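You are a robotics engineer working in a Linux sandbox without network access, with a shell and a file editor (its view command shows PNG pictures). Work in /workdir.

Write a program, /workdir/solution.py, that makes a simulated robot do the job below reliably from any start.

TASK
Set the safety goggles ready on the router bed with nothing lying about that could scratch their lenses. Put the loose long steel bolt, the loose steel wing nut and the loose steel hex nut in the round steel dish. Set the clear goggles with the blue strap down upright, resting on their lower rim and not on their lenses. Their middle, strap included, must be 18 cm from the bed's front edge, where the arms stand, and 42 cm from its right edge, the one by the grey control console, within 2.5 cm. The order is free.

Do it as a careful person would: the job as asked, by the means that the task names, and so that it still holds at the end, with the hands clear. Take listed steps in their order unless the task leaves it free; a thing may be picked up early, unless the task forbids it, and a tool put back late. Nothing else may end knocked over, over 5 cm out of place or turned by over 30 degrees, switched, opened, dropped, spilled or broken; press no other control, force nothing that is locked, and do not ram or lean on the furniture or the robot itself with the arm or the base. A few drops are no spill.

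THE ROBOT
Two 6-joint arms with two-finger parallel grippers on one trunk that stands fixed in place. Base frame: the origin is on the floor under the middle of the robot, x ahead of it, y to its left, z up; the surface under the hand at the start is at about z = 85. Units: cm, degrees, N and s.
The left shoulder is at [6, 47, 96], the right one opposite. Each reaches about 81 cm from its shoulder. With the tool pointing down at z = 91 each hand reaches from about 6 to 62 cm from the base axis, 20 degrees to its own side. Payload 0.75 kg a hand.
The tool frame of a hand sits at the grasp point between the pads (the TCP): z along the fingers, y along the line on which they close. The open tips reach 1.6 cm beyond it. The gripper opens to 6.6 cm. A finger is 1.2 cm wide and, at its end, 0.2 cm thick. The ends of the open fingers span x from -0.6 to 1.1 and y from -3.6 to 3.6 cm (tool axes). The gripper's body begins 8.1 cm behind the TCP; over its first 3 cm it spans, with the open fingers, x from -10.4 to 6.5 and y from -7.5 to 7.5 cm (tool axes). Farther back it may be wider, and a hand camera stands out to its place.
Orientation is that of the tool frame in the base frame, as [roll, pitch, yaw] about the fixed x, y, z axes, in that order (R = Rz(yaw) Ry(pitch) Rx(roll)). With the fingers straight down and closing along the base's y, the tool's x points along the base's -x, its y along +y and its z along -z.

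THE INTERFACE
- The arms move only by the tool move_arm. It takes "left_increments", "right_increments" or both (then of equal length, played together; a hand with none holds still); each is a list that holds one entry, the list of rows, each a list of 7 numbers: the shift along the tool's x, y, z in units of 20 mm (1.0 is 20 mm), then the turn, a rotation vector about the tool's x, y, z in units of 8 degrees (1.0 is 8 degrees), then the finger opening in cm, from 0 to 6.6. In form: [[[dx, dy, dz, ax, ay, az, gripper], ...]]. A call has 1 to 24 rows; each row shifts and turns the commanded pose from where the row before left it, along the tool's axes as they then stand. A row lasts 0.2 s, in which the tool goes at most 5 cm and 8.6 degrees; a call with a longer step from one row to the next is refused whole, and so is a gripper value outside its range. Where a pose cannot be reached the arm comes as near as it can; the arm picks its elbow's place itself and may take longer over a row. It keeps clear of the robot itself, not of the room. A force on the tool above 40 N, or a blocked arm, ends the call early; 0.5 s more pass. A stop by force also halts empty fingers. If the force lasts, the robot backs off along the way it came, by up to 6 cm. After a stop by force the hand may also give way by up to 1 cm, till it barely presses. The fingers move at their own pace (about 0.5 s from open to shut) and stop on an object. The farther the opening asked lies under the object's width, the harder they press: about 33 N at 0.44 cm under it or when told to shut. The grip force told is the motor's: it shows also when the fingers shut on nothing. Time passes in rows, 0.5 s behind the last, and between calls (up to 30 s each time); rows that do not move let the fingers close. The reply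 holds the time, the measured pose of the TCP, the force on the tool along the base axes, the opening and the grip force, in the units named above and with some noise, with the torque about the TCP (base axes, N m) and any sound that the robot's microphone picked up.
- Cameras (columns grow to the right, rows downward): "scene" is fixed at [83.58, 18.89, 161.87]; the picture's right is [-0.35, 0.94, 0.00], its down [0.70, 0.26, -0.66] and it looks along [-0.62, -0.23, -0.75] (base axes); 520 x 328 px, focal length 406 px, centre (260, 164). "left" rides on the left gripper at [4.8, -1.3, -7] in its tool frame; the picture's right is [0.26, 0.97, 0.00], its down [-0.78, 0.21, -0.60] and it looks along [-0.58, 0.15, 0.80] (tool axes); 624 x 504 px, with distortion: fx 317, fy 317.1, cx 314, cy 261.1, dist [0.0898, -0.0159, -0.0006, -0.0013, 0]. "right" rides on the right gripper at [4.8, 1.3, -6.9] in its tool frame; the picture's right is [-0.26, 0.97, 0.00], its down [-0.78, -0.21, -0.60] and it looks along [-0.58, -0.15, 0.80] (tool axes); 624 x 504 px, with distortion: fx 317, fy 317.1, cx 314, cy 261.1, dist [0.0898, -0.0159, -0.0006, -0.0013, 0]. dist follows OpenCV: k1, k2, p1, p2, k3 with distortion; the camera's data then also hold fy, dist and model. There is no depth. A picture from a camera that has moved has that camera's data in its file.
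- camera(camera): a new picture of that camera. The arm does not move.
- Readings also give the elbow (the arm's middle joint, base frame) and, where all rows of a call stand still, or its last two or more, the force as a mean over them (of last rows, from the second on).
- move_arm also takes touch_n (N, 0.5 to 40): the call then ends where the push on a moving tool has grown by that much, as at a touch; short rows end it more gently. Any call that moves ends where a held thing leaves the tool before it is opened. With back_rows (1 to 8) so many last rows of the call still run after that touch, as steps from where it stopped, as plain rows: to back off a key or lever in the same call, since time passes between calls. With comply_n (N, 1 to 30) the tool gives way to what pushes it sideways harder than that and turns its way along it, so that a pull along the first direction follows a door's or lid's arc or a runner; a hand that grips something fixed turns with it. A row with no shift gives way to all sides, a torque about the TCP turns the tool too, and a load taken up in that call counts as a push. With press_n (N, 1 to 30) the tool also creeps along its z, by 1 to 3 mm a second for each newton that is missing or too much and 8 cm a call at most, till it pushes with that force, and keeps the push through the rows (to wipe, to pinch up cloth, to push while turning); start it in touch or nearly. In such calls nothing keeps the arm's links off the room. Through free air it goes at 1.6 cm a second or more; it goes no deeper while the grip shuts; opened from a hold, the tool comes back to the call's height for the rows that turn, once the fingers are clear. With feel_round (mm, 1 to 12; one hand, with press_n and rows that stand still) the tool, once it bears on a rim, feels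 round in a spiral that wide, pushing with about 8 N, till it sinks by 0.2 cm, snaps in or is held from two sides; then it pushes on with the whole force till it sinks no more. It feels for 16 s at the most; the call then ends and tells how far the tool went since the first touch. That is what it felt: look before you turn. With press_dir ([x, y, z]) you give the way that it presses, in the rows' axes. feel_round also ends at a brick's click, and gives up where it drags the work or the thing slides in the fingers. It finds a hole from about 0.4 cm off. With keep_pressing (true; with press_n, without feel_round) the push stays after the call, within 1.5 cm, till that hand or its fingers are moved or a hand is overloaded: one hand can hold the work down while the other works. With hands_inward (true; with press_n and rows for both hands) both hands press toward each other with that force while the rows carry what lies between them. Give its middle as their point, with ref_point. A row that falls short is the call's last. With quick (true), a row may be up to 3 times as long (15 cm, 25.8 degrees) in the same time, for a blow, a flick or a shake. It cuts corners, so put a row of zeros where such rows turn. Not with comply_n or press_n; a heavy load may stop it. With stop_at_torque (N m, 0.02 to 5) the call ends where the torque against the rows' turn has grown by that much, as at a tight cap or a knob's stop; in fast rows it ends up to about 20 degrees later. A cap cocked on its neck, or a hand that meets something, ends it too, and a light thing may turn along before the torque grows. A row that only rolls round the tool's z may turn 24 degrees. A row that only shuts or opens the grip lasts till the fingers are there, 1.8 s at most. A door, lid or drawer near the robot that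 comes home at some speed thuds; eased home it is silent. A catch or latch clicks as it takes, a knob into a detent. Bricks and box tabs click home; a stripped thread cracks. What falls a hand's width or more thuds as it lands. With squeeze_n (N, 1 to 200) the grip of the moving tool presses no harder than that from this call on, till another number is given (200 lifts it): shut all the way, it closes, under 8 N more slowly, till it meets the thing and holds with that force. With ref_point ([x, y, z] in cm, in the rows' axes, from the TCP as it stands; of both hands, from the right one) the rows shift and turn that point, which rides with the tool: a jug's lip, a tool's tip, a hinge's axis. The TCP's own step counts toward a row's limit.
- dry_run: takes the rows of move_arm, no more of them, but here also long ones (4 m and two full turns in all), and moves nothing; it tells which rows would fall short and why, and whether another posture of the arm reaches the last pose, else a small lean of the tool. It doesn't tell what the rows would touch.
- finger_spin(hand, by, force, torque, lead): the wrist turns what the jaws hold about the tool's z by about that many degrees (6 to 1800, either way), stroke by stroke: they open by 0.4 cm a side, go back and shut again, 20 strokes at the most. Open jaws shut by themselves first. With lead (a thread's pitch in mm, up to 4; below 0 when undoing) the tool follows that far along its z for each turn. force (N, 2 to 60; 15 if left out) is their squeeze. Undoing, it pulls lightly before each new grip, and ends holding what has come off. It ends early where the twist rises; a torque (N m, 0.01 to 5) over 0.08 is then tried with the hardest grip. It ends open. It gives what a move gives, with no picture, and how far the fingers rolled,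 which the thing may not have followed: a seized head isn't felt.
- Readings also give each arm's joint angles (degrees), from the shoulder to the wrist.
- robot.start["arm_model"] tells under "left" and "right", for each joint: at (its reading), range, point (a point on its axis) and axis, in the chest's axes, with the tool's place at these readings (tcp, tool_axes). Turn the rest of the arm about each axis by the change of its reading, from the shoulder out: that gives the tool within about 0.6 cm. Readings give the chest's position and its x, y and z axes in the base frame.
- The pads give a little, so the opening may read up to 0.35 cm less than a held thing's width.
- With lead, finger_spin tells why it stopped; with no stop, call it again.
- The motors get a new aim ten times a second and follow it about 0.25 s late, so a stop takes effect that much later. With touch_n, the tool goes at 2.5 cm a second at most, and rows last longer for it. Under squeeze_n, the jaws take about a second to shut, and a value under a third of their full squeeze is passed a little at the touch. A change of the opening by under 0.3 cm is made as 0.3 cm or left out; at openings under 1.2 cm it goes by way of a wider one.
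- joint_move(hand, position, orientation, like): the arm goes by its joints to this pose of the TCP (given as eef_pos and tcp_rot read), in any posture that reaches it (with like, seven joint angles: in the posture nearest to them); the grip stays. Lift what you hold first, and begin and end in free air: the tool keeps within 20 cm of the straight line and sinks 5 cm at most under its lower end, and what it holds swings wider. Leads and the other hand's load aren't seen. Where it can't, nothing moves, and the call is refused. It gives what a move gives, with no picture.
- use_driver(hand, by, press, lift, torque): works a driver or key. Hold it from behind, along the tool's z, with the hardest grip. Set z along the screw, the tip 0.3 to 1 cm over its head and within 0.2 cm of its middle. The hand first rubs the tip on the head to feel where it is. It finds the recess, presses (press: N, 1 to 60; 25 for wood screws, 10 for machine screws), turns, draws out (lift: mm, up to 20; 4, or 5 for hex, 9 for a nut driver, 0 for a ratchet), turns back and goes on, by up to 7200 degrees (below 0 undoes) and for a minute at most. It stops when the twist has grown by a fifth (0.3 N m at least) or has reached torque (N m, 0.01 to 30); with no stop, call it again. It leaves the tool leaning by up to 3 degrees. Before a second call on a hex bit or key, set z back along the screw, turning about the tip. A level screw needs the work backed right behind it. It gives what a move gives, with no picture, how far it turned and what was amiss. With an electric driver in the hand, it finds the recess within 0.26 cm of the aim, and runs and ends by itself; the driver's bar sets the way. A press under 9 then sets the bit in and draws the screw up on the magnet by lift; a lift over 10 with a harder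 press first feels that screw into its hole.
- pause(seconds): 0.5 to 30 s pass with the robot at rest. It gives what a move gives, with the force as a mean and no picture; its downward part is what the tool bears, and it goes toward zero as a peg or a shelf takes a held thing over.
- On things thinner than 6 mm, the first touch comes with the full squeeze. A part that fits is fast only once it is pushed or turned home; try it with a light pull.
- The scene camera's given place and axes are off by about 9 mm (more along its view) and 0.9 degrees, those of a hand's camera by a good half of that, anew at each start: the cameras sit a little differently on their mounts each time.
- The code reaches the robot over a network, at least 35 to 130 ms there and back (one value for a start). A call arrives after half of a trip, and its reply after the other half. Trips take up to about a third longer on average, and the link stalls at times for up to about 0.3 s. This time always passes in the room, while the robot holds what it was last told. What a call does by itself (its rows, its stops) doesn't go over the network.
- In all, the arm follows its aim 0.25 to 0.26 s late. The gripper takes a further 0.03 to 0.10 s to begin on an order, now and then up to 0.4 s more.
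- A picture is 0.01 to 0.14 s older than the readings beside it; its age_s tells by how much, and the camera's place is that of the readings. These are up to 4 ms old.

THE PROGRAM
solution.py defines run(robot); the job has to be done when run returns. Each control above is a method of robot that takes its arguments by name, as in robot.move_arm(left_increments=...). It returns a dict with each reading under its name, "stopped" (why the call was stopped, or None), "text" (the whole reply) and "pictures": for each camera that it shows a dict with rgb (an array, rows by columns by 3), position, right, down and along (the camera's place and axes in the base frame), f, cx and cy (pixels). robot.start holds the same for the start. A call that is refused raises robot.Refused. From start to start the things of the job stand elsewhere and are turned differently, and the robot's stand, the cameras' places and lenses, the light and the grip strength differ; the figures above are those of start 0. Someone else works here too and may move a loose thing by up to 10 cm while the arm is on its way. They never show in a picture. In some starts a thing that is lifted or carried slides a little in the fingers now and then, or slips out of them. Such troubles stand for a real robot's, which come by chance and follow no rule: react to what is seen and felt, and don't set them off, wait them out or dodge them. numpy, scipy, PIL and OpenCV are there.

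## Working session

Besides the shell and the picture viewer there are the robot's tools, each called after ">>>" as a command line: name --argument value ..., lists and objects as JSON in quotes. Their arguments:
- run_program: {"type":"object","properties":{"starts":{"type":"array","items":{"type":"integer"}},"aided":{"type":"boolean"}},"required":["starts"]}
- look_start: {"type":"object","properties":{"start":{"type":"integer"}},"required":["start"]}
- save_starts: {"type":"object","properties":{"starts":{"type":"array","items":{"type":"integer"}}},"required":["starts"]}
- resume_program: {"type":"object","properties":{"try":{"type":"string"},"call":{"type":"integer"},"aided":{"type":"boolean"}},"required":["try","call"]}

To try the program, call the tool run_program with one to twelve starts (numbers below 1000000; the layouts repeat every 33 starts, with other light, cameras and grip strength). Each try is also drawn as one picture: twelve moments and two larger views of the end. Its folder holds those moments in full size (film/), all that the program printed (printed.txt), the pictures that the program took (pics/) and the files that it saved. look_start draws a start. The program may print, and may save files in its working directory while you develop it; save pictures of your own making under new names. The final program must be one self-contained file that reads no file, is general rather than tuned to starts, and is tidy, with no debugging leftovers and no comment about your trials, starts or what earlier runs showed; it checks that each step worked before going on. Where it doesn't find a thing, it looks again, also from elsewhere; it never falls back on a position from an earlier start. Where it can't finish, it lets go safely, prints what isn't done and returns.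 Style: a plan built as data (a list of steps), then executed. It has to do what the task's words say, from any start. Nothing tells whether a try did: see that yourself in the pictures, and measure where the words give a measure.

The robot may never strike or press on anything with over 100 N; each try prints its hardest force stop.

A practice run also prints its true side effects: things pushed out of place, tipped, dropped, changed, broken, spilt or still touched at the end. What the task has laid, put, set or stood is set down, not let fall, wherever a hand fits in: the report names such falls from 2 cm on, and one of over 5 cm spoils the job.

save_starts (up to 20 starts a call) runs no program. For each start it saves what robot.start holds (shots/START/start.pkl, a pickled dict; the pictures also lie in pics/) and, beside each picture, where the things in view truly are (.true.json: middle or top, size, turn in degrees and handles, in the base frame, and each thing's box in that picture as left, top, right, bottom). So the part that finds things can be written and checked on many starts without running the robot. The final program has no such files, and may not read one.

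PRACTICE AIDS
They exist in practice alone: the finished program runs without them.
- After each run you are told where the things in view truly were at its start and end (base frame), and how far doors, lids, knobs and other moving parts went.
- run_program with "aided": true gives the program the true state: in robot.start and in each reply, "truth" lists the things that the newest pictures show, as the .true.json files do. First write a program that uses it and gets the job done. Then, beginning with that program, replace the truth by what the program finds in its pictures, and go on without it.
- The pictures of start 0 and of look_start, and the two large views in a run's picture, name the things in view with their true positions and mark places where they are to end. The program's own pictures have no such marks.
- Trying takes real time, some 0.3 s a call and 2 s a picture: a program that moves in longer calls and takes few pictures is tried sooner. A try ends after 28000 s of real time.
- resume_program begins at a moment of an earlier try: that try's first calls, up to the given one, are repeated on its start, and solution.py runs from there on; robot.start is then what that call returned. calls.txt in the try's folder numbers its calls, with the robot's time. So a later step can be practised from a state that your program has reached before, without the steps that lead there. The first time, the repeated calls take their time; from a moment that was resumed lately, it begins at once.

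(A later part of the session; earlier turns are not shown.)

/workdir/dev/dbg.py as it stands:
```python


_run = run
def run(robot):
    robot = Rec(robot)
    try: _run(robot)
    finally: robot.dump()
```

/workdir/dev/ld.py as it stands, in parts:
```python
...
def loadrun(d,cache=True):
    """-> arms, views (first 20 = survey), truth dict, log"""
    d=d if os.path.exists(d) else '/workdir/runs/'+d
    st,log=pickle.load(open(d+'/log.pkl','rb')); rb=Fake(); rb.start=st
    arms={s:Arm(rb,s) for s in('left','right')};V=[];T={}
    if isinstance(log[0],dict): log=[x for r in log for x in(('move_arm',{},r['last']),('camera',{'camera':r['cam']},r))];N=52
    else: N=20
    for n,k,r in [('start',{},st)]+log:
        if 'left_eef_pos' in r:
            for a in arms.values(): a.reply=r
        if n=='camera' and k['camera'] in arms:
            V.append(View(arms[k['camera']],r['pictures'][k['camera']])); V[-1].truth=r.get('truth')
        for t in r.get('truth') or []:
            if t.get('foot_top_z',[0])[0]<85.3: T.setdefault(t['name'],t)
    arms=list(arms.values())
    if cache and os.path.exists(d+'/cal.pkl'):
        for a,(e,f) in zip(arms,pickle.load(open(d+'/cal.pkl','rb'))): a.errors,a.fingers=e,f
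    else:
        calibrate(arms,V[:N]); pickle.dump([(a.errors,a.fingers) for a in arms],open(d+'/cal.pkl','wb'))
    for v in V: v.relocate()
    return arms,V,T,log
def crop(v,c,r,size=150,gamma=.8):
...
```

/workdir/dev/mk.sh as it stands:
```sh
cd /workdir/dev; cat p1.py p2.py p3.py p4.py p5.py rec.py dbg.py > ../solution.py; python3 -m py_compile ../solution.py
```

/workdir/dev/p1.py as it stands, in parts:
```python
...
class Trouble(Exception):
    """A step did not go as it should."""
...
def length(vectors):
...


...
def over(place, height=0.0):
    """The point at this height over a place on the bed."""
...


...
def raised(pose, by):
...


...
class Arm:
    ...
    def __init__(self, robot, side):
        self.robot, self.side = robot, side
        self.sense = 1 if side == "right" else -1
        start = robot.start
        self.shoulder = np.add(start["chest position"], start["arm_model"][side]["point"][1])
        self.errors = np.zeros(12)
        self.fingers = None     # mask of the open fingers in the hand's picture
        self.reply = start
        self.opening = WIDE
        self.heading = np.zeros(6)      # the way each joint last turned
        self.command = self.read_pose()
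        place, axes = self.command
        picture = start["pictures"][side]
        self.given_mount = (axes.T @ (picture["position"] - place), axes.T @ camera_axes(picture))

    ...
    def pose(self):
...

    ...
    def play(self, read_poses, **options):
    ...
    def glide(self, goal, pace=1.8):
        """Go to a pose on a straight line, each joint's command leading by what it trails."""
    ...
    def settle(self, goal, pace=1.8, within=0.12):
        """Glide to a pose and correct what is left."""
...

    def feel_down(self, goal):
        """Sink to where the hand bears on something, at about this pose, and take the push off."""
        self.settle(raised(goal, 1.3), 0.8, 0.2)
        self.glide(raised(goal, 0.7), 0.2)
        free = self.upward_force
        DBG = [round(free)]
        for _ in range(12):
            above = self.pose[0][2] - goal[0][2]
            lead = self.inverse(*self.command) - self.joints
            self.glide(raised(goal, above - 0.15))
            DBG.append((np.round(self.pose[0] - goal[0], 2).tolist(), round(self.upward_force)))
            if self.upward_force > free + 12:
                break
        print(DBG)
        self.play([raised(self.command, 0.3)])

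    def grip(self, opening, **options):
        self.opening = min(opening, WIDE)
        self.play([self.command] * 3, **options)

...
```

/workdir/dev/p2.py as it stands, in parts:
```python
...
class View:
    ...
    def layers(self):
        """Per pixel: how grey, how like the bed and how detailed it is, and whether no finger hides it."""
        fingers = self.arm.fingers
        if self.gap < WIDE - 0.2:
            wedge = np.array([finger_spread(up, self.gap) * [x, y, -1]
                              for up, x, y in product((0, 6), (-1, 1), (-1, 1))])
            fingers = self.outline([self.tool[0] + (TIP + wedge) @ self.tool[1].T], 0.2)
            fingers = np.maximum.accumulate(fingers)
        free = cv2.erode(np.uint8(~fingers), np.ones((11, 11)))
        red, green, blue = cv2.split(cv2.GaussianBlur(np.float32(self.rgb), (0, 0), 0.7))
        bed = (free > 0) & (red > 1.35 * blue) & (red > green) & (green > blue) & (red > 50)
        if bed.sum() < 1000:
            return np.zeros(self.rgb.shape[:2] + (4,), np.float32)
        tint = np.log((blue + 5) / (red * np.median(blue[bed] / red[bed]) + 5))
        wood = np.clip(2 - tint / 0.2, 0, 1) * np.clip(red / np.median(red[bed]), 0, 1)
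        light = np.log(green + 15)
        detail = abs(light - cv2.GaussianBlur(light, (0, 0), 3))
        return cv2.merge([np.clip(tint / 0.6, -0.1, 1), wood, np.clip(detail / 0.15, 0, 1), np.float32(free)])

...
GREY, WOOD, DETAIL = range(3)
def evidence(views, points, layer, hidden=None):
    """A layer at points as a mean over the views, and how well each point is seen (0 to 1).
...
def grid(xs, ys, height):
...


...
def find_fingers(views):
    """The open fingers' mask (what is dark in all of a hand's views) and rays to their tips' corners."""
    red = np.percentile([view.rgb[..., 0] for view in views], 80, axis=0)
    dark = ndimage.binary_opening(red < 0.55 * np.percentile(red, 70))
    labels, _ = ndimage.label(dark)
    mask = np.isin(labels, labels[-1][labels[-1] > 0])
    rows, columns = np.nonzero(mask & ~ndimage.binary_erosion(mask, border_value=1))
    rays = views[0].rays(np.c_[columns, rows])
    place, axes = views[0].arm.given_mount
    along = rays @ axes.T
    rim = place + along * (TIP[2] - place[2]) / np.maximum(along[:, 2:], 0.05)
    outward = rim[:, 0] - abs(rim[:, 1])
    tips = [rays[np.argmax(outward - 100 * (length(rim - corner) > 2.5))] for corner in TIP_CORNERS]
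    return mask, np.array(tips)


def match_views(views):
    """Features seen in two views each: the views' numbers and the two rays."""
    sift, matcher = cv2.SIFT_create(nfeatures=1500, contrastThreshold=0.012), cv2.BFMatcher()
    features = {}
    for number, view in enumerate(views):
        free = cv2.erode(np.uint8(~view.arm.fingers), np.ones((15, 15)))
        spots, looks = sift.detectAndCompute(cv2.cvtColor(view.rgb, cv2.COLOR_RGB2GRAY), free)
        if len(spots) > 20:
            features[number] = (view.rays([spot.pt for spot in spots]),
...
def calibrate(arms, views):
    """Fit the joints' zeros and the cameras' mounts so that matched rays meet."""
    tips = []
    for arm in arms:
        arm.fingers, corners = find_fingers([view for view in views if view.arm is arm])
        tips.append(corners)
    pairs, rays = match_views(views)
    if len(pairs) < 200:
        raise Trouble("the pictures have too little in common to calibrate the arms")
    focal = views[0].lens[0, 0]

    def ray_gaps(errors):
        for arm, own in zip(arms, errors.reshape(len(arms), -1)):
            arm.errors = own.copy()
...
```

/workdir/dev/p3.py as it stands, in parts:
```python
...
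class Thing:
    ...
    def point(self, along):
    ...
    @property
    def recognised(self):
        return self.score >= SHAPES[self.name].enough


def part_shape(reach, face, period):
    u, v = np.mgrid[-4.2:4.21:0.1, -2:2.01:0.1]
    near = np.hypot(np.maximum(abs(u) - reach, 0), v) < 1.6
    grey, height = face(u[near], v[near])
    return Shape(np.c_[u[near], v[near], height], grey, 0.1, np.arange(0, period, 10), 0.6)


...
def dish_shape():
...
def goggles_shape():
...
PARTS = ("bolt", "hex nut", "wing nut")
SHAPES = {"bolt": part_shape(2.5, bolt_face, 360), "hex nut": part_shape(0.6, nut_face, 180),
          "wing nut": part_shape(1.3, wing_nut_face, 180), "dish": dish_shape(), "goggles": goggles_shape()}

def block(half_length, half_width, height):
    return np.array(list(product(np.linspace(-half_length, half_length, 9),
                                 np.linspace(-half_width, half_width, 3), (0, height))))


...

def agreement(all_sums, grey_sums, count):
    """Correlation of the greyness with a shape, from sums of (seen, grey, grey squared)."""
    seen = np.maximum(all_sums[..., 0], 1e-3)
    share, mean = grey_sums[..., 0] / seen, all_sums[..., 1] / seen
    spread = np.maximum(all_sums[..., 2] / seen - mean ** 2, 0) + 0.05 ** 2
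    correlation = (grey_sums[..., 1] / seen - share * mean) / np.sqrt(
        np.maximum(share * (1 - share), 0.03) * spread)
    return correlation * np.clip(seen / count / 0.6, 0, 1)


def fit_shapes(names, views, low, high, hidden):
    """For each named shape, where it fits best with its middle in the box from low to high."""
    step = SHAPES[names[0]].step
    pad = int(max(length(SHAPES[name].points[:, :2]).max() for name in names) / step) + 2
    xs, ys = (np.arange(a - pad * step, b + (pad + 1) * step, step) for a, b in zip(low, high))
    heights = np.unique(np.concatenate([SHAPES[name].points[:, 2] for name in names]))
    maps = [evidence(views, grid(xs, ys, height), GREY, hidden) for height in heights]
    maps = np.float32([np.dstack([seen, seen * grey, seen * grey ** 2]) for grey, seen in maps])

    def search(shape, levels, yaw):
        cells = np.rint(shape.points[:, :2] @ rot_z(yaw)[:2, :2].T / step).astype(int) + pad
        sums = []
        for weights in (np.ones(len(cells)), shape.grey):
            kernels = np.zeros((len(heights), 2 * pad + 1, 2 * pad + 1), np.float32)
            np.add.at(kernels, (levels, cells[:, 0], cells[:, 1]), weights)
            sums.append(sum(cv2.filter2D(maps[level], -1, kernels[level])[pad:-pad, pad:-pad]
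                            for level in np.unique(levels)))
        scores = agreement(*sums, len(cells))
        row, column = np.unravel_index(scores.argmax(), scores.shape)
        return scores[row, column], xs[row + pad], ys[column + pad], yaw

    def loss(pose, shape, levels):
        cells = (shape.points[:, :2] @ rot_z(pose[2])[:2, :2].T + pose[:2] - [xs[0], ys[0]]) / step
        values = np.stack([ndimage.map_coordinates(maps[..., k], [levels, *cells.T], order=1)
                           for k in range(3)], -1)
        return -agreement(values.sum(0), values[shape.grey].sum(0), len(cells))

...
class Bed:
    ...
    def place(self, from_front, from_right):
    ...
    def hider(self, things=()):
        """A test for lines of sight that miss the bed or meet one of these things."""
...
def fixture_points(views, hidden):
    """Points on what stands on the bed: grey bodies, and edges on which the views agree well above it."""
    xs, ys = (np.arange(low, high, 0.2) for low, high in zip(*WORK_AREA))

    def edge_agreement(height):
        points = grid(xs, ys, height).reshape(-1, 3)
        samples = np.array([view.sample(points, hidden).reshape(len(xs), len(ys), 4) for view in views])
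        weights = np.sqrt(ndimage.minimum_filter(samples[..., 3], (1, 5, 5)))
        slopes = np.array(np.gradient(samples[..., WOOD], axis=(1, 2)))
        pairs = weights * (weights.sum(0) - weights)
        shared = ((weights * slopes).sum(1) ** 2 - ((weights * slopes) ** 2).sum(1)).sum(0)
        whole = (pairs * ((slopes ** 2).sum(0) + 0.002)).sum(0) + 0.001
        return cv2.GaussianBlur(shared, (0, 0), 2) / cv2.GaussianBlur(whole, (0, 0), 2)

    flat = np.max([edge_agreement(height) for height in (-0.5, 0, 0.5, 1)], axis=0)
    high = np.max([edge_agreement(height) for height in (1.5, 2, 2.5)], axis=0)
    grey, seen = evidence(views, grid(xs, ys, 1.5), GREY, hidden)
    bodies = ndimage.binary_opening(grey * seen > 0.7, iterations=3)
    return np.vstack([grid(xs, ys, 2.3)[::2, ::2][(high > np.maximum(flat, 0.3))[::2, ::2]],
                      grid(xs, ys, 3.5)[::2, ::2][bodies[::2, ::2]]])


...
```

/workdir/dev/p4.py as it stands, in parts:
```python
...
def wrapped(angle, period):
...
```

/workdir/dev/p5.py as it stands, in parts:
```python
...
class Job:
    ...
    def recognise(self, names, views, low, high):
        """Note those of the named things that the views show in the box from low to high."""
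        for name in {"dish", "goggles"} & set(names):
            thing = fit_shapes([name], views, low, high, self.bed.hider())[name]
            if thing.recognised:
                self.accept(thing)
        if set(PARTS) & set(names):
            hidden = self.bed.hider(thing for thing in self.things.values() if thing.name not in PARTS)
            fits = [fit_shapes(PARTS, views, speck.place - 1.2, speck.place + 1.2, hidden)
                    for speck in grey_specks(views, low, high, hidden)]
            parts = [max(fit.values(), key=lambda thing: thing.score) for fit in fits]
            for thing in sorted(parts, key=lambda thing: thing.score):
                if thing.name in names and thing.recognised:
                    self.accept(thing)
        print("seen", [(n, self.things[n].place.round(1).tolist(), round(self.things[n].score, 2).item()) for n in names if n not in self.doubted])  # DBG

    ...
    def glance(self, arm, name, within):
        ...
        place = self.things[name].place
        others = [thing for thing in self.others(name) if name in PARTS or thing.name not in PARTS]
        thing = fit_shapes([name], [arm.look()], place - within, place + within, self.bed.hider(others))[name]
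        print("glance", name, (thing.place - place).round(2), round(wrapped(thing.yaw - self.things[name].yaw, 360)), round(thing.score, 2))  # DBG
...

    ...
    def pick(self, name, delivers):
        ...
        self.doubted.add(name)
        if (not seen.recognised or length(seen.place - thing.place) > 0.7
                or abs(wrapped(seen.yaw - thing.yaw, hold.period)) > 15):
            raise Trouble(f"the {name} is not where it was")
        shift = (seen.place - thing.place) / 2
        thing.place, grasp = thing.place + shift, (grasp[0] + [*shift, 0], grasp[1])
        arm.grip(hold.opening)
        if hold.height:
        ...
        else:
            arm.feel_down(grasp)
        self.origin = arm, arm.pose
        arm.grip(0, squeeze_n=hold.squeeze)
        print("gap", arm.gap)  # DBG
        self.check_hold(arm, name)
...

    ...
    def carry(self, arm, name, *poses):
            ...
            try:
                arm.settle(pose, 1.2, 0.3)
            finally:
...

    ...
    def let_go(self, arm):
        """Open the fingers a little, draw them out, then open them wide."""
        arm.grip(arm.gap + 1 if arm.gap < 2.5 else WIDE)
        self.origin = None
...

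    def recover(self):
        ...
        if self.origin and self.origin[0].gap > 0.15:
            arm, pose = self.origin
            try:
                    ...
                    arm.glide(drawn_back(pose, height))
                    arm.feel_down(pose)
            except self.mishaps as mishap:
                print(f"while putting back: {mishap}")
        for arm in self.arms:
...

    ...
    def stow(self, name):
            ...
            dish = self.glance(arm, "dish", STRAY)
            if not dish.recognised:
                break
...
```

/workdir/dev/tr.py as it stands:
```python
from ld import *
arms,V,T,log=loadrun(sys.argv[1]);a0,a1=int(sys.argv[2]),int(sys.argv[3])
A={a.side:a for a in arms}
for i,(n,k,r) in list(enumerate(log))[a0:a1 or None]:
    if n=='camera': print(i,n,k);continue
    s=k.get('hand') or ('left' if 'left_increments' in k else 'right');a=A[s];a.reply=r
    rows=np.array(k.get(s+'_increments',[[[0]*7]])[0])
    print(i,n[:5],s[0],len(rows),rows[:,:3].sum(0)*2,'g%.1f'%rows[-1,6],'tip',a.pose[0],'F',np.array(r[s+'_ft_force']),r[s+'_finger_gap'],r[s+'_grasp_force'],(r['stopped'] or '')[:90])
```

View /workdir/dev/m.png

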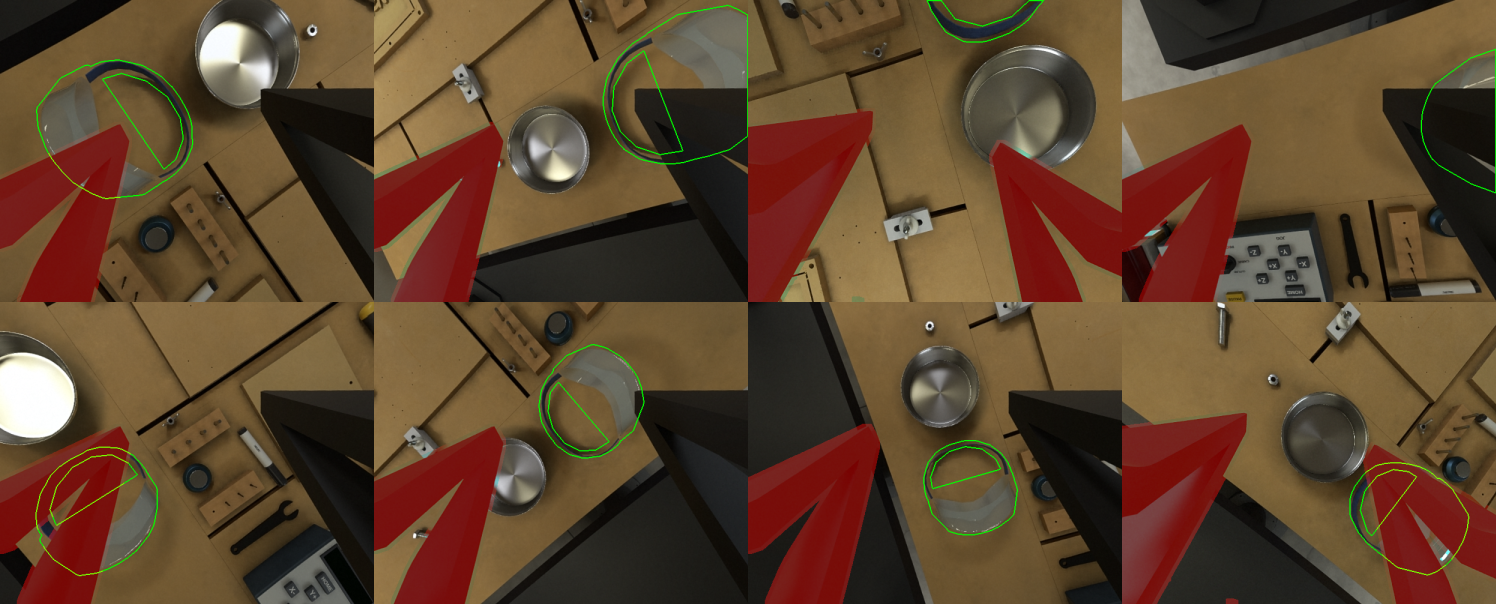

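```bash
cd /workdir/dev && python3 - <<'E'
def sub(f,*pairs):
    s=open(f).read()
    for a,b in zip(pairs[::2],pairs[1::2]):
        assert s.count(a)==1,(f,a,s.count(a)); s=s.replace(a,b)
    open(f,'w').write(s)
def between(f,a,b,new):
    s=open(f).read();i=s.index(a);j=s.index(b,i) if b else len(s);open(f,'w').write(s[:i]+new+s[j:])
import inspect
open('ed.py','w').write('''def sub(f,*pairs):
    s=open(f).read()
    for a,b in zip(pairs[::2],pairs[1::2]):
        assert s.count(a)==1,(f,a,s.count(a)); s=s.replace(a,b)
    open(f,'w').write(s)
def between(f,a,b,new):
    s=open(f).read();i=s.index(a);j=s.index(b,i) if b else len(s);open(f,'w').write(s[:i]+new+s[j:])
''')
sub('p2.py','mask = np.isin(labels, labels[-1][labels[-1] > 0])','mask = dark & (np.bincount(labels.ravel())[labels] > 5000)',
'''        bed = (free > 0) & (red > 1.35 * blue) & (red > green) & (green > blue) & (red > 50)
        if bed.sum() < 1000:
            return np.zeros(self.rgb.shape[:2] + (4,), np.float32)
        tint = np.log((blue + 5) / (red * np.median(blue[bed] / red[bed]) + 5))
        wood = np.clip(2 - tint / 0.2, 0, 1) * np.clip(red / np.median(red[bed]), 0, 1)
''','''        tint = np.log((blue + 5) / (red * self.arm.bed_tint + 5))
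        bed = (free > 0) & (abs(tint) < 0.15) & (red > 45)
        wood = np.clip(2 - tint / 0.2, 0, 1) * np.clip(red / np.median(np.append(red[bed], 100)), 0, 1)
''','cv2.merge([np.clip(tint / 0.6, -0.1, 1), wood, np.clip(detail / 0.15, 0, 1), np.float32(free)])','np.float32(np.dstack([np.clip(tint / 0.6, -0.1, 1), wood, np.clip(detail / 0.15, 0, 1), free]))',
'''def match_views(''','''def find_bed_tint(views):
    """The ratio of blue to red in which a camera shows the brown bed."""
    red, green, blue = np.float32([view.rgb[::4, ::4] for view in views]).T
    brown = (red > 1.35 * blue) & (red > green) & (green > blue) & (red > 50)
    return np.median(blue[brown] / red[brown])


def match_views(''',
'''        arm.fingers, corners = find_fingers([view for view in views if view.arm is arm])
''','''        own_views = [view for view in views if view.arm is arm]
        arm.fingers, corners = find_fingers(own_views)
        arm.bed_tint = find_bed_tint(own_views)
''',
'for up, x, y in product((0, 6), (-1, 1), (-1, 1))])','for up, x, y in product((0, 7), (-1, 1), (-1, 1))])',
'self.tool[1].T], 0.2)','self.tool[1].T], 0)')
sub('p1.py','''        self.reply = start
''','''        self.bed_tint = None
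        self.reply = start
''')
between('p1.py','    def feel_down','    def grip','''    def feel_down(self, goal):
        """Sink in small steps till the hand bears on something, at about this pose; then ease off."""
        self.settle(raised(goal, 1.2), 0.8, 0.15)
        self.glide(raised(goal, 0.55), 0.25)
        step, pushed = 0.15, 0.0
        above = self.pose[0][2] - goal[0][2]
        DBG = [round(above, 2).item()]  # DBG
        while above > -0.45 and pushed < (0.26 if above < 0.35 else 0.55):
            self.play([raised(self.command, -step)])
            last, above = above, self.pose[0][2] - goal[0][2]
            pushed = 0.0 if last - above > 0.6 * step else pushed + step - (last - above)
            DBG.append(round(above, 2).item())  # DBG
        print(DBG, (self.pose[0] - goal[0])[:2].round(2), self.upward_force)  # DBG
        self.play([raised(self.command, pushed + 0.1)])
        return above

''')
sub('p3.py','def agreement(all_sums, grey_sums, count):','def agreement(all_sums, grey_sums, needed):',
'''from sums of (seen, grey, grey squared)."""''','''from sums of (seen, grey, grey squared).

    It counts for less if fewer of the shape's points are seen than are needed.
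    """''',
'np.clip(seen / count / 0.6, 0, 1)','np.clip(seen / needed, 0, 1)','def fit_shapes(names, views, low, high, hidden):','def fit_shapes(names, views, low, high, hidden, in_view=0.6):',
'agreement(*sums, len(cells))','agreement(*sums, in_view * len(cells))','values[shape.grey].sum(0), len(cells))','values[shape.grey].sum(0), in_view * len(cells))',
'''    high = np.max([edge_agreement(height) for height in (1.5, 2, 2.5)], axis=0)
''','''    high = np.max([edge_agreement(height) for height in (1.6, 2, 2.4)], axis=0)
    edges = ndimage.binary_closing(high > np.maximum(flat, 0.25), np.ones((9, 9)))
    edges = ndimage.binary_opening(edges, np.ones((11, 11)))
''','(high > np.maximum(flat, 0.3))[::2, ::2]','edges[::2, ::2]')
E
rm ../runs/*/cal.pkl; python3 e9.py 007_start0 007_start3 006_start30 006_start24; python3 -c "
import cv2;a=cv2.imread('m.png');cv2.imwrite('m.png',cv2.resize(a,None,fx=.75,fy=.75,interpolation=3))"
```

```text
calibrated on 964 matches, to 0.33 px
007_start0 [-0.99  0.01] -0.33
   dish [0.09 0.05] -81 0.96 8.1
   goggles [0.1  0.42] 269 0.84 8.1
   [26.17 27.19] bolt [0.06 0.08] 1 [0.9  0.52 0.54] 9.8
   [39.82 23.04] hex nut [0.05 0.05] 119 [0.37 0.86 0.52] 10.6
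   [55.05  0.53] wing nut [0.08 0.24] 180 [0.54 0.66 0.77] 11.6
4158 14.6
calibrated on 860 matches, to 0.34 px
007_start3 [-1.21 -0.4 ] -0.82
   dish [0.09 0.02] 6 0.96 7.3
   goggles [-0.04 -0.03] 266 0.92 7.3
   [36.49 32.29] hex nut [0.14 0.01] -179 [0.35 0.88 0.49] 8.9
   [43.11 32.42] bolt [0.11 0.02] 0 [0.89 0.5  0.54] 9.8
   [59.48  4.43] wing nut [0.25 0.02] 179 [0.5  0.72 0.73] 10.7
4854 13.4
calibrated on 1253 matches, to 0.26 px
006_start30 [0.52 0.38] 0.59
   dish [ 0.07 -0.06] -63 0.97 7.3
   goggles [0.05 0.1 ] 269 0.85 7.3
   [ 29.62 -16.86] wing nut [-24.06  -9.67] -68 [0.5  0.44 0.54] 8.8
   [40.34 31.2 ] bolt [ 0.15 -0.07] 2 [0.91 0.47 0.54] 9.7
   [39.56 20.16] hex nut [ 0.09 -0.  ] 58 [0.34 0.89 0.53] 10.6
   [ 43.69 -17.99] wing nut [ -9.58 -10.14] -123 [0.47 0.45 0.48] 11.5
   [53.71 -7.04] wing nut [-0.03 -0.06] -180 [0.49 0.71 0.78] 12.5
3804 15.3
calibrated on 888 matches, to 0.37 px
006_start24 [0.27 0.2 ] 0.38
   dish [0.15 0.15] 81 0.96 7.2
   goggles [0.06 0.16] -93 0.91 7.2
   [ 22.3  -20.57] bolt [-12.05 -33.97] -21 [0.4  0.28 0.31] 8.8
   [33.8  15.35] bolt [0.17 0.2 ] 2 [0.88 0.46 0.55] 9.8
   [42.51 26.92] hex nut [0.06 0.19] -69 [0.35 0.9  0.5 ] 10.7
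   [48.05  4.39] wing nut [0.17 0.22] 180 [0.49 0.71 0.78] 11.6
2718 14.2
```

View /workdir/dev/m.png

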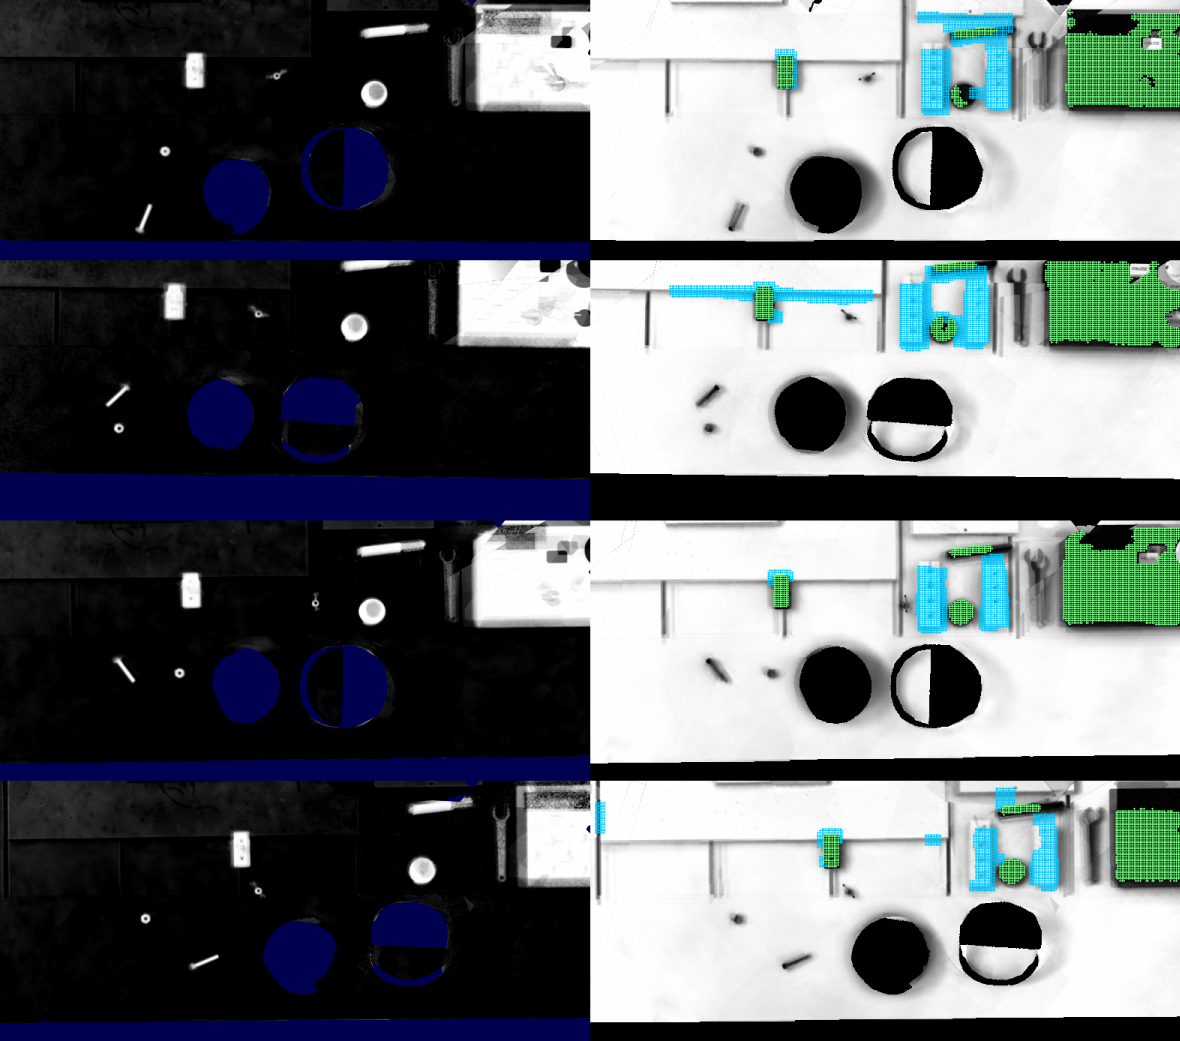

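```bash
cd /workdir/dev && python3 - <<'E'
from ed import *
sub('p3.py','(-0.5, 0, 0.5, 1)]','(-0.4, 0.1, 0.6, 1.2)]','(1.6, 2, 2.4)]','(1.9, 2.3)]',
'def part_shape(reach, face, period):','def part_shape(reach, face, period, enough):','np.arange(0, period, 10), 0.6)','np.arange(0, period, 10), enough)')
between('p3.py','SHAPES = {','\n\ndef block','''SHAPES = {"bolt": part_shape(2.5, bolt_face, 360, 0.7), "hex nut": part_shape(0.6, nut_face, 180, 0.76),
          "wing nut": part_shape(1.3, wing_nut_face, 180, 0.62), "dish": dish_shape(),
          "goggles": goggles_shape()}
''')
sub('p3.py','''    def recognised(self):
        return self.score >= SHAPES[self.name].enough''','''    def sureness(self):
        return self.score - SHAPES[self.name].enough''')
sub('p5.py','            if thing.recognised:','            if thing.sureness > 0:','''key=lambda thing: thing.score) for fit''','''key=lambda thing: thing.sureness) for fit''','names and thing.recognised','names and thing.sureness > 0',
'self.bed.hider(others))[name]','self.bed.hider(others), 0.25)[name]',
'''        if (not seen.recognised or length(seen.place - thing.place) > 0.7
                or abs(wrapped(seen.yaw - thing.yaw, hold.period)) > 15):
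            raise Trouble(f"the {name} is not where it was")
        shift = (seen.place - thing.place) / 2
        thing.place, grasp = thing.place + shift, (grasp[0] + [*shift, 0], grasp[1])
''','''        shift = seen.point(hold.along) - thing.point(hold.along)
        if seen.sureness < -0.17 or length(shift) > 0.7 or abs(wrapped(seen.yaw - thing.yaw, hold.period)) > 25:
            raise Trouble(f"the {name} is not where it was")
        thing.place, grasp = thing.place + shift / 2, (grasp[0] + [*shift / 2, 0], grasp[1])
''','''        else:
            arm.feel_down(grasp)
        self.origin = arm, arm.pose
''','''        elif arm.feel_down(grasp) > 0.7:
            raise Trouble(f"the fingers met something beside the {name}")
        self.origin = arm, arm.pose, thing
''','arm.settle(pose, 1.2, 0.3)','arm.settle(pose, 1.2, 0.45)','arm, pose = self.origin','arm, pose, thing = self.origin',
'''                    arm.feel_down(pose)
''','''                    arm.feel_down(pose)
                self.things[thing.name] = thing
''','if not dish.recognised:','if dish.sureness < 0:','arm.grip(arm.gap + 1 if','arm.grip(arm.gap + 0.8 if')
E
sh mk.sh
```

```text
(no output)
```

>>> run_program --starts '[3,30,5]' --aided true

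```text
start 3: the program ran to its end; ended at 352 s after 258 calls; force stops 0; side effects: none; picture: runs/008_start3/film.png
truly, at the start (base frame, cm): bolt middle [42.6, 33.2, 85.9], turned 133.0 degrees; steel parts dish middle [39.2, 12.5, 87.1], turned -3.0 degrees; wing nut middle [59.3, 5.2, 86.0], turned -120.0 degrees; nut middle [36.1, 32.8, 85.4], turned -139.0 degrees; safety goggles middle [38.4, -6.9, 88.7], turned 89.0 degrees; router bed front strip top [39.8, 6.0, 85.0], turned -90.0 degrees; locating pin middle [56.0, -7.5, 87.6], turned -90.0 degrees; tool setter pad middle [57.0, -14.0, 86.8], slid to -0.0 (shut 0.0, open 0.3); locating pin middle [59.0, -7.5, 87.6], turned -90.0 degrees; tool setter middle [57.0, -14.0, 85.8], turned -90.0 degrees; pin block middle [60.5, -7.5, 86.0], turned -90.0 degrees; locating pin middle [62.0, -7.5, 87.6], turned -90.0 degrees; engraving router bit middle [58.8, -20.5, 87.3], turned -90.0 degrees; bit rack middle [60.2, -20.5, 86.0], turned -90.0 degrees; locating pin middle [65.0, -7.5, 87.6], turned -90.0 degrees; ball-nose router bit middle [61.6, -20.5, 87.3], turned -90.0 degrees
truly, at the end (base frame, cm): bolt middle [37.9, 11.6, 87.3], turned 107.0 degrees; steel parts dish middle [39.2, 12.5, 87.1], turned -3.0 degrees; wing nut middle [59.3, 5.2, 86.0], turned -120.0 degrees; nut middle [42.5, 12.5, 86.8], turned -142.0 degrees; safety goggles middle [45.1, -24.7, 88.7], turned 85.0 degrees; router bed front strip top [39.8, 6.0, 85.0], turned -90.0 degrees; program dial middle [58.5, -51.5, 90.9], turned to 180.0 degrees (shut 0.0, open 180.0); power switch middle [58.5, -60.5, 90.9], turned to 0.0 degrees (shut 0.0, open 90.0); down jog key middle [56.6, -45.8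, 90.3], slid to -0.0 (shut 0.0, open 0.3); forward jog key middle [57.0, -40.3, 90.3], slid to -0.0 (shut 0.0, open 0.3); right jog key middle [59.5, -43.0, 90.3], slid to -0.0 (shut 0.0, open 0.3); up jog key middle [62.2, -45.8, 90.3], slid to -0.0 (shut 0.0, open 0.3); left jog key middle [59.5, -37.6, 90.3], slid to -0.0 (shut 0.0, open 0.3); back jog key middle [62.0, -40.3, 90.3], slid to -0.0 (shut 0.0, open 0.3); pause key middle [65.8, -52.2, 90.3], slid to -0.0 (shut 0.0, open 0.3); emergency stop button middle [67.2, -60.5, 92.0], slid to 0.0 (shut 0.0, open 0.8)
truly, parts that move: tool setter pad slides from 0 (shut) to 3 (open) mm: -0 at the start, -0 to -0 on the way, -0 at the end; emergency stop button slides from 0 (shut) to 8 (open) mm: 0 at the start, 0 to 0 on the way, 0 at the end; pause key slides from 0 (shut) to 3 (open) mm: -0 at the start, -0 to -0 on the way, -0 at the end; up jog key slides from 0 (shut) to 3 (open) mm: -0 at the start, -0 to -0 on the way, -0 at the end; right jog key slides from 0 (shut) to 3 (open) mm: -0 at the start, -0 to -0 on the way, -0 at the end; start key slides from 0 (shut) to 3 (open) mm: -0 at the start, -0 to -0 on the way, -0 at the end; forward jog key slides from 0 (shut) to 3 (open) mm: -0 at the start, -0 to -0 on the way, -0 at the end; left jog key slides from 0 (shut) to 3 (open) mm: -0 at the start, -0 to -0 on the way, -0 at the end
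calibrated on 931 matches, to 0.36 px
seen [('bolt', [42.9, 32.6], 0.89), ('hex nut', [36.4, 32.3], 0.88), ('wing nut', [59.4, 4.4], 0.73), ('dish', [39.2, 12.0], 0.96), ('goggles', [38.0, -7.5], 0.92)]
grasp wing nut left lean 28 off 33 uneven 21 room 2.4
glance wing nut [ 0.05 -0.2 ] 1 0.63
[1.03, 1.03, 1.03, 1.02, 1.02] [0.01 0.14] 18.1
put the wing nut in the dish: the fingers met something beside the wing nut
seen [('wing nut', [59.3, 4.3], 0.72)]
grasp wing nut left lean 28 off 33 uneven 22 room 2.5
glance wing nut [ 0.14 -0.11] 2 0.64
[1.03, 1.03, 1.04, 1.04, 1.04] [-0.01  0.04] 8.0
put the wing nut in the dish: the fingers met something beside the wing nut
seen [('wing nut', [59.3, 4.3], 0.7)]
grasp wing nut left lean 28 off 33 uneven 22 room 2.6
glance wing nut [ 0.1  -0.11] 4 0.65
[1.05, 1.05, 1.05, 1.05, 1.06] [-0.08 -0.11] 9.2
put the wing nut in the dish: the fingers met something beside the wing nut
grasp bolt left lean 0 off -0 uneven 0 room 2.9
glance bolt [ 0.16 -0.16] 0 0.86
[0.45, 0.4, 0.18, 0.17, 0.17] [0.05 0.21] 14.8
gap 0.83
glance dish [0.01 0.12] -7 0.89
[1.2, 1.2, 1.21, 1.21, 1.19] [ 0.16 -0.13] 20.5
gap 0.83
grasp hex nut left lean 0 off 0 uneven 0 room 5.4
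glance hex nut [0. 0.] 49 0.89
[0.41, 0.33, 0.17, 0.17, 0.16] [-0.07  0.19] 15.3
gap 1.51
glance dish [ 0.1  -0.05] -4 0.82
[1.21, 1.2, 1.2, 1.21, 1.21] [ 0.15 -0.03] 19.7
gap 1.51
grasp goggles right lean 0 off 0 uneven 0 room 4.5
glance goggles [ 0.1  -0.23] 10 0.96
set the goggles on their mark: the goggles is not where it was
seen [('goggles', [38.0, -7.5], 0.89)]
grasp goggles right lean 0 off 0 uneven 0 room 4.6
glance goggles [ 0.19 -0.26] 6 0.97
gap 4.28
lift 1.5
[0.66, 0.66, 0.51, 0.47, 0.16, 0.08, 0.06, 0.04] [ 0.04 -0.18] 9.7
seen [('goggles', [44.5, -25.4], 0.88)]
[18.08188107 42.32641799]
seen [('bolt', [38.0, 11.0], 0.89), ('hex nut', [42.5, 11.9], 0.88), ('wing nut', [59.4, 4.4], 0.73), ('dish', [39.2, 12.0], 0.97), ('goggles', [44.5, -25.4], 0.89)]

start 30: the program ran to its end; ended at 352 s after 266 calls; force stops 0; side effects: none; picture: runs/008_start30/film.png
truly, at the start (base frame, cm): bolt middle [40.5, 30.5, 85.9], turned -145.0 degrees; steel parts dish middle [37.7, 6.5, 87.1], turned 67.0 degrees; wing nut middle [53.7, -7.7, 86.0], turned -176.0 degrees; nut middle [39.9, 19.6, 85.4], turned -58.0 degrees; safety goggles middle [37.0, -13.0, 88.7], turned 0.0 degrees; router bed front strip top [34.8, 1.0, 85.0], turned -90.0 degrees; locating pin middle [51.0, -12.5, 87.6], turned -90.0 degrees; tool setter pad middle [52.0, -19.0, 86.8], slid to -0.0 (shut 0.0, open 0.3); locating pin middle [54.0, -12.5, 87.6], turned -90.0 degrees; tool setter middle [52.0, -19.0, 85.8], turned -90.0 degrees; wing nut middle [55.9, 17.1, 87.6], turned -90.0 degrees; hold-down clamp middle [56.1, 17.1, 86.0], turned 91.0 degrees; pin block middle [55.5, -12.5, 86.0], turned -90.0 degrees; clamp bolt middle [55.9, 17.1, 86.3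], turned -90.0 degrees; locating pin middle [57.0, -12.5, 87.6], turned -90.0 degrees; engraving router bit middle [53.8, -25.5, 87.3], turned -90.0 degrees
truly, at the end (base frame, cm): bolt middle [36.5, 7.6, 87.3], turned -142.0 degrees; steel parts dish middle [38.3, 5.4, 87.1], turned 70.0 degrees; wing nut middle [40.4, 5.2, 87.4], turned -158.0 degrees; nut middle [36.5, 2.5, 86.8], turned -148.0 degrees; safety goggles middle [40.2, -29.5, 88.7], turned 1.0 degrees; router bed front strip top [34.8, 1.0, 85.0], turned -90.0 degrees; down jog key middle [51.6, -50.8, 90.3], slid to -0.0 (shut 0.0, open 0.3); program dial middle [53.5, -56.5, 90.9], turned to 180.0 degrees (shut 0.0, open 180.0); power switch middle [53.5, -65.5, 90.9], turned to 0.0 degrees (shut 0.0, open 90.0); forward jog key middle [52.0, -45.3, 90.3], slid to -0.0 (shut 0.0, open 0.3); right jog key middle [54.5, -48.0, 90.3], slid to -0.0 (shut 0.0, open 0.3); up jog key middle [57.2, -50.8, 90.3], slid to -0.0 (shut 0.0, open 0.3); left jog key middle [54.5, -42.6, 90.3], slid to -0.0 (shut 0.0, open 0.3); back jog key middle [57.0, -45.3, 90.3], slid to -0.0 (shut 0.0, open 0.3); pause key middle [60.8, -57.2, 90.3], slid to -0.0 (shut 0.0, open 0.3); home key middle [59.9, -45.3, 90.3], slid to -0.0 (shut 0.0, open 0.3)
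truly, parts that move: tool setter pad slides from 0 (shut) to 3 (open) mm: -0 at the start, -0 to -0 on the way, -0 at the end; power switch turns from 0 (shut) to 90 (open) degrees: 0 at the start, 0 to 0 on the way, 0 at the end; program dial turns from 0 (shut) to 180 (open) degrees: 180 at the start, 180 to 180 on the way, 180 at the end; emergency stop button slides from 0 (shut) to 8 (open) mm: 0 at the start, 0 to 0 on the way, 0 at the end; down jog key slides from 0 (shut) to 3 (open) mm: -0 at the start, -0 to -0 on the way, -0 at the end; forward jog key slides from 0 (shut) to 3 (open) mm: -0 at the start, -0 to -0 on the way, -0 at the end; right jog key slides from 0 (shut) to 3 (open) mm: -0 at the start, -0 to -0 on the way, -0 at the end; pause key slides from 0 (shut) to 3 (open) mm: -0 at the start, -0 to -0 on the way, -0 at the end
calibrated on 1184 matches, to 0.29 px
seen [('bolt', [40.1, 31.1], 0.91), ('hex nut', [39.6, 20.3], 0.87), ('wing nut', [53.5, -6.9], 0.76), ('dish', [37.5, 7.0], 0.97), ('goggles', [37.0, -12.3], 0.86)]
grasp wing nut right lean 12 off 1 uneven -7 room 0.4
glance wing nut [ 0.18 -0.12] 0 0.82
[0.49, 0.5, 0.27, 0.05, -0.02, -0.01, -0.01] [-0.06  0.07] 13.3
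gap 1.18
glance dish [ 0.03 -0.02] 10 0.61
put the wing nut in the dish: the dish is not where it was
[0.57, 0.34, 0.25, 0.1, -0.02, -0.05, -0.08, -0.09] [0.02 0.15] 15.2
seen [('dish', [38.3, 5.8], 0.97)]
seen [('wing nut', [53.6, -6.7], 0.82)]
grasp wing nut right lean 12 off 1 uneven -7 room 0.6
glance wing nut [ 0.07 -0.09] 0 0.81
[0.43, 0.25, 0.07, -0.01, -0.01, -0.01] [-0.18  0.1 ] 7.2
gap 1.2
glance dish [-0.25 -0.  ] 4 0.95
[1.27, 1.27, 1.25, 1.25, 1.26] [0.07 0.04] 14.7
gap 1.2
grasp bolt left lean 0 off 0 uneven 0 room 5.7
glance bolt [ 0.06 -0.12] 0 0.86
[0.57, 0.45, 0.29, 0.12, -0.05, -0.22, -0.3, -0.31, -0.32] [ 0.08 -0.09] 14.0
gap 0.86
glance dish [0.04 0.1 ] -2 0.85
[1.23, 1.24, 1.24, 1.24, 1.23] [ 0.1 -0.2] 21.0
gap 0.84
grasp hex nut left lean 0 off -0 uneven 0 room 2.6
glance hex nut [-0.09  0.07] 0 0.91
[0.62, 0.44, 0.28, 0.11, 0.03, -0.11, -0.29, -0.29, -0.3] [-0.06  0.04] 11.4
gap 1.53
glance dish [0.22 0.48] -1 0.92
[1.25, 1.25, 1.24, 1.24, 1.24] [-0.06 -0.11] 16.9
gap 1.55
grasp goggles right lean 0 off -0 uneven 0 room 10.0
glance goggles [-0.33 -0.21] 1 0.97
gap 4.26
lift 1.5
[0.69, 0.55, 0.41, 0.28, 0.07, -0.01, -0.03, -0.05] [0.22 0.28] 17.8
seen [('goggles', [40.1, -28.9], 0.89)]
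[18.02774078 42.54381707]
seen [('bolt', [36.3, 8.0], 0.91), ('hex nut', [36.7, 2.9], 0.87), ('wing nut', [46.9, -24.1], 0.65), ('dish', [38.1, 6.0], 0.97), ('goggles', [40.1, -28.9], 0.89)]

start 5: the program ran to its end; ended at 428 s after 334 calls; force stops 0; side effects: bolt was let fall 5 cm into its place; picture: runs/008_start5/film.png
truly, at the start (base frame, cm): bolt middle [25.7, 16.6, 85.9], turned 63.0 degrees; steel parts dish middle [40.8, 11.3, 87.1], turned 178.0 degrees; wing nut middle [52.0, 10.4, 86.0], turned -62.0 degrees; nut middle [46.1, 23.0, 85.4], turned 87.0 degrees; safety goggles middle [37.0, -13.0, 88.7], turned 0.0 degrees; router bed front strip top [34.8, 1.0, 85.0], turned -90.0 degrees; locating pin middle [51.0, -12.5, 87.6], turned -90.0 degrees; tool setter pad middle [52.0, -19.0, 86.8], slid to -0.0 (shut 0.0, open 0.3); locating pin middle [54.0, -12.5, 87.6], turned -90.0 degrees; tool setter middle [52.0, -19.0, 85.8], turned -90.0 degrees; pin block middle [55.5, -12.5, 86.0], turned -90.0 degrees; locating pin middle [57.0, -12.5, 87.6], turned -90.0 degrees; engraving router bit middle [53.8, -25.5, 87.3], turned -90.0 degrees; wing nut middle [55.9, 17.1, 87.6], turned -90.0 degrees; hold-down clamp middle [56.1, 17.1, 86.0], turned 91.0 degrees; clamp bolt middle [55.9, 17.1, 86.3], turned -90.0 degrees
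truly, at the end (base frame, cm): bolt middle [34.6, 13.4, 85.6], turned 55.0 degrees; steel parts dish middle [40.8, 11.3, 87.1], turned 179.0 degrees; wing nut middle [43.5, 12.7, 87.4], turned -42.0 degrees; nut middle [38.3, 12.6, 86.8], turned 76.0 degrees; safety goggles middle [40.0, -30.0, 88.7], turned -3.0 degrees; router bed front strip top [34.8, 1.0, 85.0], turned -90.0 degrees; down jog key middle [51.6, -50.8, 90.3], slid to -0.0 (shut 0.0, open 0.3); program dial middle [53.5, -56.5, 90.9], turned to 180.0 degrees (shut 0.0, open 180.0); forward jog key middle [52.0, -45.3, 90.3], slid to -0.0 (shut 0.0, open 0.3); power switch middle [53.5, -65.5, 90.9], turned to 0.0 degrees (shut 0.0, open 90.0); right jog key middle [54.5, -48.0, 90.3], slid to -0.0 (shut 0.0, open 0.3); up jog key middle [57.2, -50.8, 90.3], slid to -0.0 (shut 0.0, open 0.3); left jog key middle [54.5, -42.6, 90.3], slid to -0.0 (shut 0.0, open 0.3); back jog key middle [57.0, -45.3, 90.3], slid to -0.0 (shut 0.0, open 0.3); pause key middle [60.8, -57.2, 90.3], slid to -0.0 (shut 0.0, open 0.3); home key middle [59.9, -45.3, 90.3], slid to -0.0 (shut 0.0, open 0.3)
truly, parts that move: tool setter pad slides from 0 (shut) to 3 (open) mm: -0 at the start, -0 to -0 on the way, -0 at the end; power switch turns from 0 (shut) to 90 (open) degrees: 0 at the start, 0 to 0 on the way, 0 at the end; program dial turns from 0 (shut) to 180 (open) degrees: 180 at the start, 180 to 180 on the way, 180 at the end; emergency stop button slides from 0 (shut) to 8 (open) mm: 0 at the start, 0 to 0 on the way, 0 at the end; down jog key slides from 0 (shut) to 3 (open) mm: -0 at the start, -0 to -0 on the way, -0 at the end; pause key slides from 0 (shut) to 3 (open) mm: -0 at the start, -0 to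 -0 on the way, -0 at the end; up jog key slides from 0 (shut) to 3 (open) mm: -0 at the start, -0 to -0 on the way, -0 at the end; right jog key slides from 0 (shut) to 3 (open) mm: -0 at the start, -0 to -0 on the way, -0 at the end
calibrated on 1360 matches, to 0.33 px
seen [('bolt', [26.1, 16.4], 0.9), ('hex nut', [46.6, 22.7], 0.88), ('wing nut', [52.5, 10.1], 0.79), ('dish', [41.2, 11.0], 0.96), ('goggles', [37.4, -13.2], 0.82)]
grasp wing nut left lean 8 off 40 uneven -2 room 0.5
glance wing nut [-0.06 -0.08] -1 0.74
[0.3, 0.26, 0.13, 0.14, 0.14] [0.1  0.11] 9.2
gap 1.34
glance dish [-0.02 -0.09] 6 0.86
[1.21, 1.21, 1.21, 1.22, 1.23] [ 0.21 -0.16] 20.0
gap 1.34
grasp bolt left lean 0 off -0 uneven 0 room 5.0
glance bolt [-0.03 -0.17] 1 0.85
[0.51, 0.36, 0.22, 0.12, 0.13, 0.13] [ 0.07 -0.  ] 15.1
gap 0.87
put the bolt in the dish: the left arm stopped: stopped in row 8 (left hand): the held thing left the tool; the commanded pose is now the measured one
seen []
seen []
seen []
put the bolt in the dish: the bolt could not be found
seen []
seen []
seen []
put the bolt in the dish: the bolt could not be found
grasp hex nut left lean 0 off -0 uneven 0 room 1.8
glance hex nut [-0.1  0. ] -59 0.92
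[0.6, 0.51, 0.32, 0.22, -0.0, -0.05, -0.05, -0.05] [-0.09 -0.08] 14.1
gap 1.54
put the hex nut in the dish: the left arm stopped: stopped in row 5 (left hand): the held thing left the tool; the commanded pose is now the measured one
seen [('hex nut', [46.9, 22.3], 0.89)]
grasp hex nut left lean 0 off -0 uneven 0 room 1.6
glance hex nut [-0.2  0. ] 0 0.91
[0.81, 0.71, 0.63, 0.59, 0.39, 0.23, 0.1, 0.03, -0.02, -0.03] [ 0.1  -0.18] 10.9
gap 1.54
glance dish [-0.17  0.04] -3 0.91
[1.32, 1.34, 1.35, 1.34, 1.35] [ 0.25 -0.24] 24.0
gap 1.54
grasp goggles right lean 0 off 0 uneven 0 room 10.0
glance goggles [-0.62 -0.23] 10 0.95
gap 4.23
lift 1.5
[0.56, 0.44, 0.32, 0.13, 0.07, 0.01, -0.03] [ 0.08 -0.07] 10.7
seen [('goggles', [40.3, -30.1], 0.86)]
[18.05858004 42.07851646]
seen [('hex nut', [38.8, 12.5], 0.89), ('wing nut', [33.9, 11.5], 0.63), ('dish', [41.2, 11.0], 0.96), ('goggles', [40.3, -30.2], 0.89)]
```

```bash
cd /workdir/dev && sed -i "s/a.errors,a.fingers=e,f/a.errors,a.fingers,a.bed_tint=e/; s/for a,(e,f) in/for a,e in/; s/(a.errors,a.fingers) for/(a.errors,a.fingers,a.bed_tint) for/" ld.py && rm ../runs/*/cal.pkl; python3 tr.py 008_start30 58 68; cat > e15.py <<'E'
from ld import *
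rows=[]
for d,c in (('008_start5',(41.2,11)),('008_start30',(38.1,6))):
    arms,V,T,log=loadrun(d);ims=[];W=V[-20:]
    for v in sorted(W,key=lambda v:-length(v.place[:2]-c)/(v.place[2]-85)):
        im=crop(v,over(c,2),9.5,250)
        if im is not None: ims.append(im)
    xs=np.arange(-7,7,.056)
    ex=[cv2.cvtColor(np.uint8(np.clip(evidence(W,grid(c[0]-xs,c[1]-xs,2.2),L)[0],0,1)*255),cv2.COLOR_GRAY2BGR)[:250,:250] for L in (DETAIL,)]
    ims=(ims[:11]+[ims[0]*0]*11)[:11]+ex
    rows+=[np.hstack(ims[:6]),np.hstack(ims[6:])]
cv2.imwrite('m.png',np.vstack(rows))
E
python3 e15.py
```

```text
calibrated on 1184 matches, to 0.29 px
58 move_ r 1 [ 0.08 -0.05 -0.47] g3.2 tip [53.57 -6.95 84.98] F [-4.1 -2.8  4.3] 3.15 0.0 
59 move_ r 3 [0. 0. 0.] g0.0 tip [53.59 -7.08 84.97] F [-8.2 -6.5  2.1] 1.18 20.9 
60 move_ r 5 [ 0.54 -0.21 -7.11] g0.0 tip [52.65 -7.95 89.13] F [ 1.5 -0.7 -7.6] 1.18 21.2 
61 move_ r 1 [ 0.   -0.16 -0.32] g0.0 tip [52.74 -7.79 89.93] F [30.1 23.6  2.7] 1.18 21.0 
62 move_ r 1 [-0.02  0.01 -0.09] g0.0 tip [52.74 -7.78 89.92] F [26.6 20.6  1.2] 1.18 20.5 
63 move_ r 20 [-10.44 -20.54   1.6 ] g0.0 tip [34.65  7.65 91.16] F [-17.7 -31.2  -6.8] 1.18 20.7 
64 move_ r 1 [-0.36  0.51  1.59] g0.0 tip [34.74  7.59 90.02] F [3.9 7.7 6.1] 1.18 21.0 
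65 camera {'camera': 'right'}
66 move_ r 1 [ 0. -0. -0.] g0.0 tip [34.71  7.54 89.89] F [4.7 8.1 6. ] 1.18 21.5 
67 move_ r 14 [ 9.6  21.1  -1.18] g0.0 tip [52.9  -7.76 90.09] F [-26.5 -21.1  -5. ] 1.18 21.0 
calibrated on 1360 matches, to 0.33 px
```

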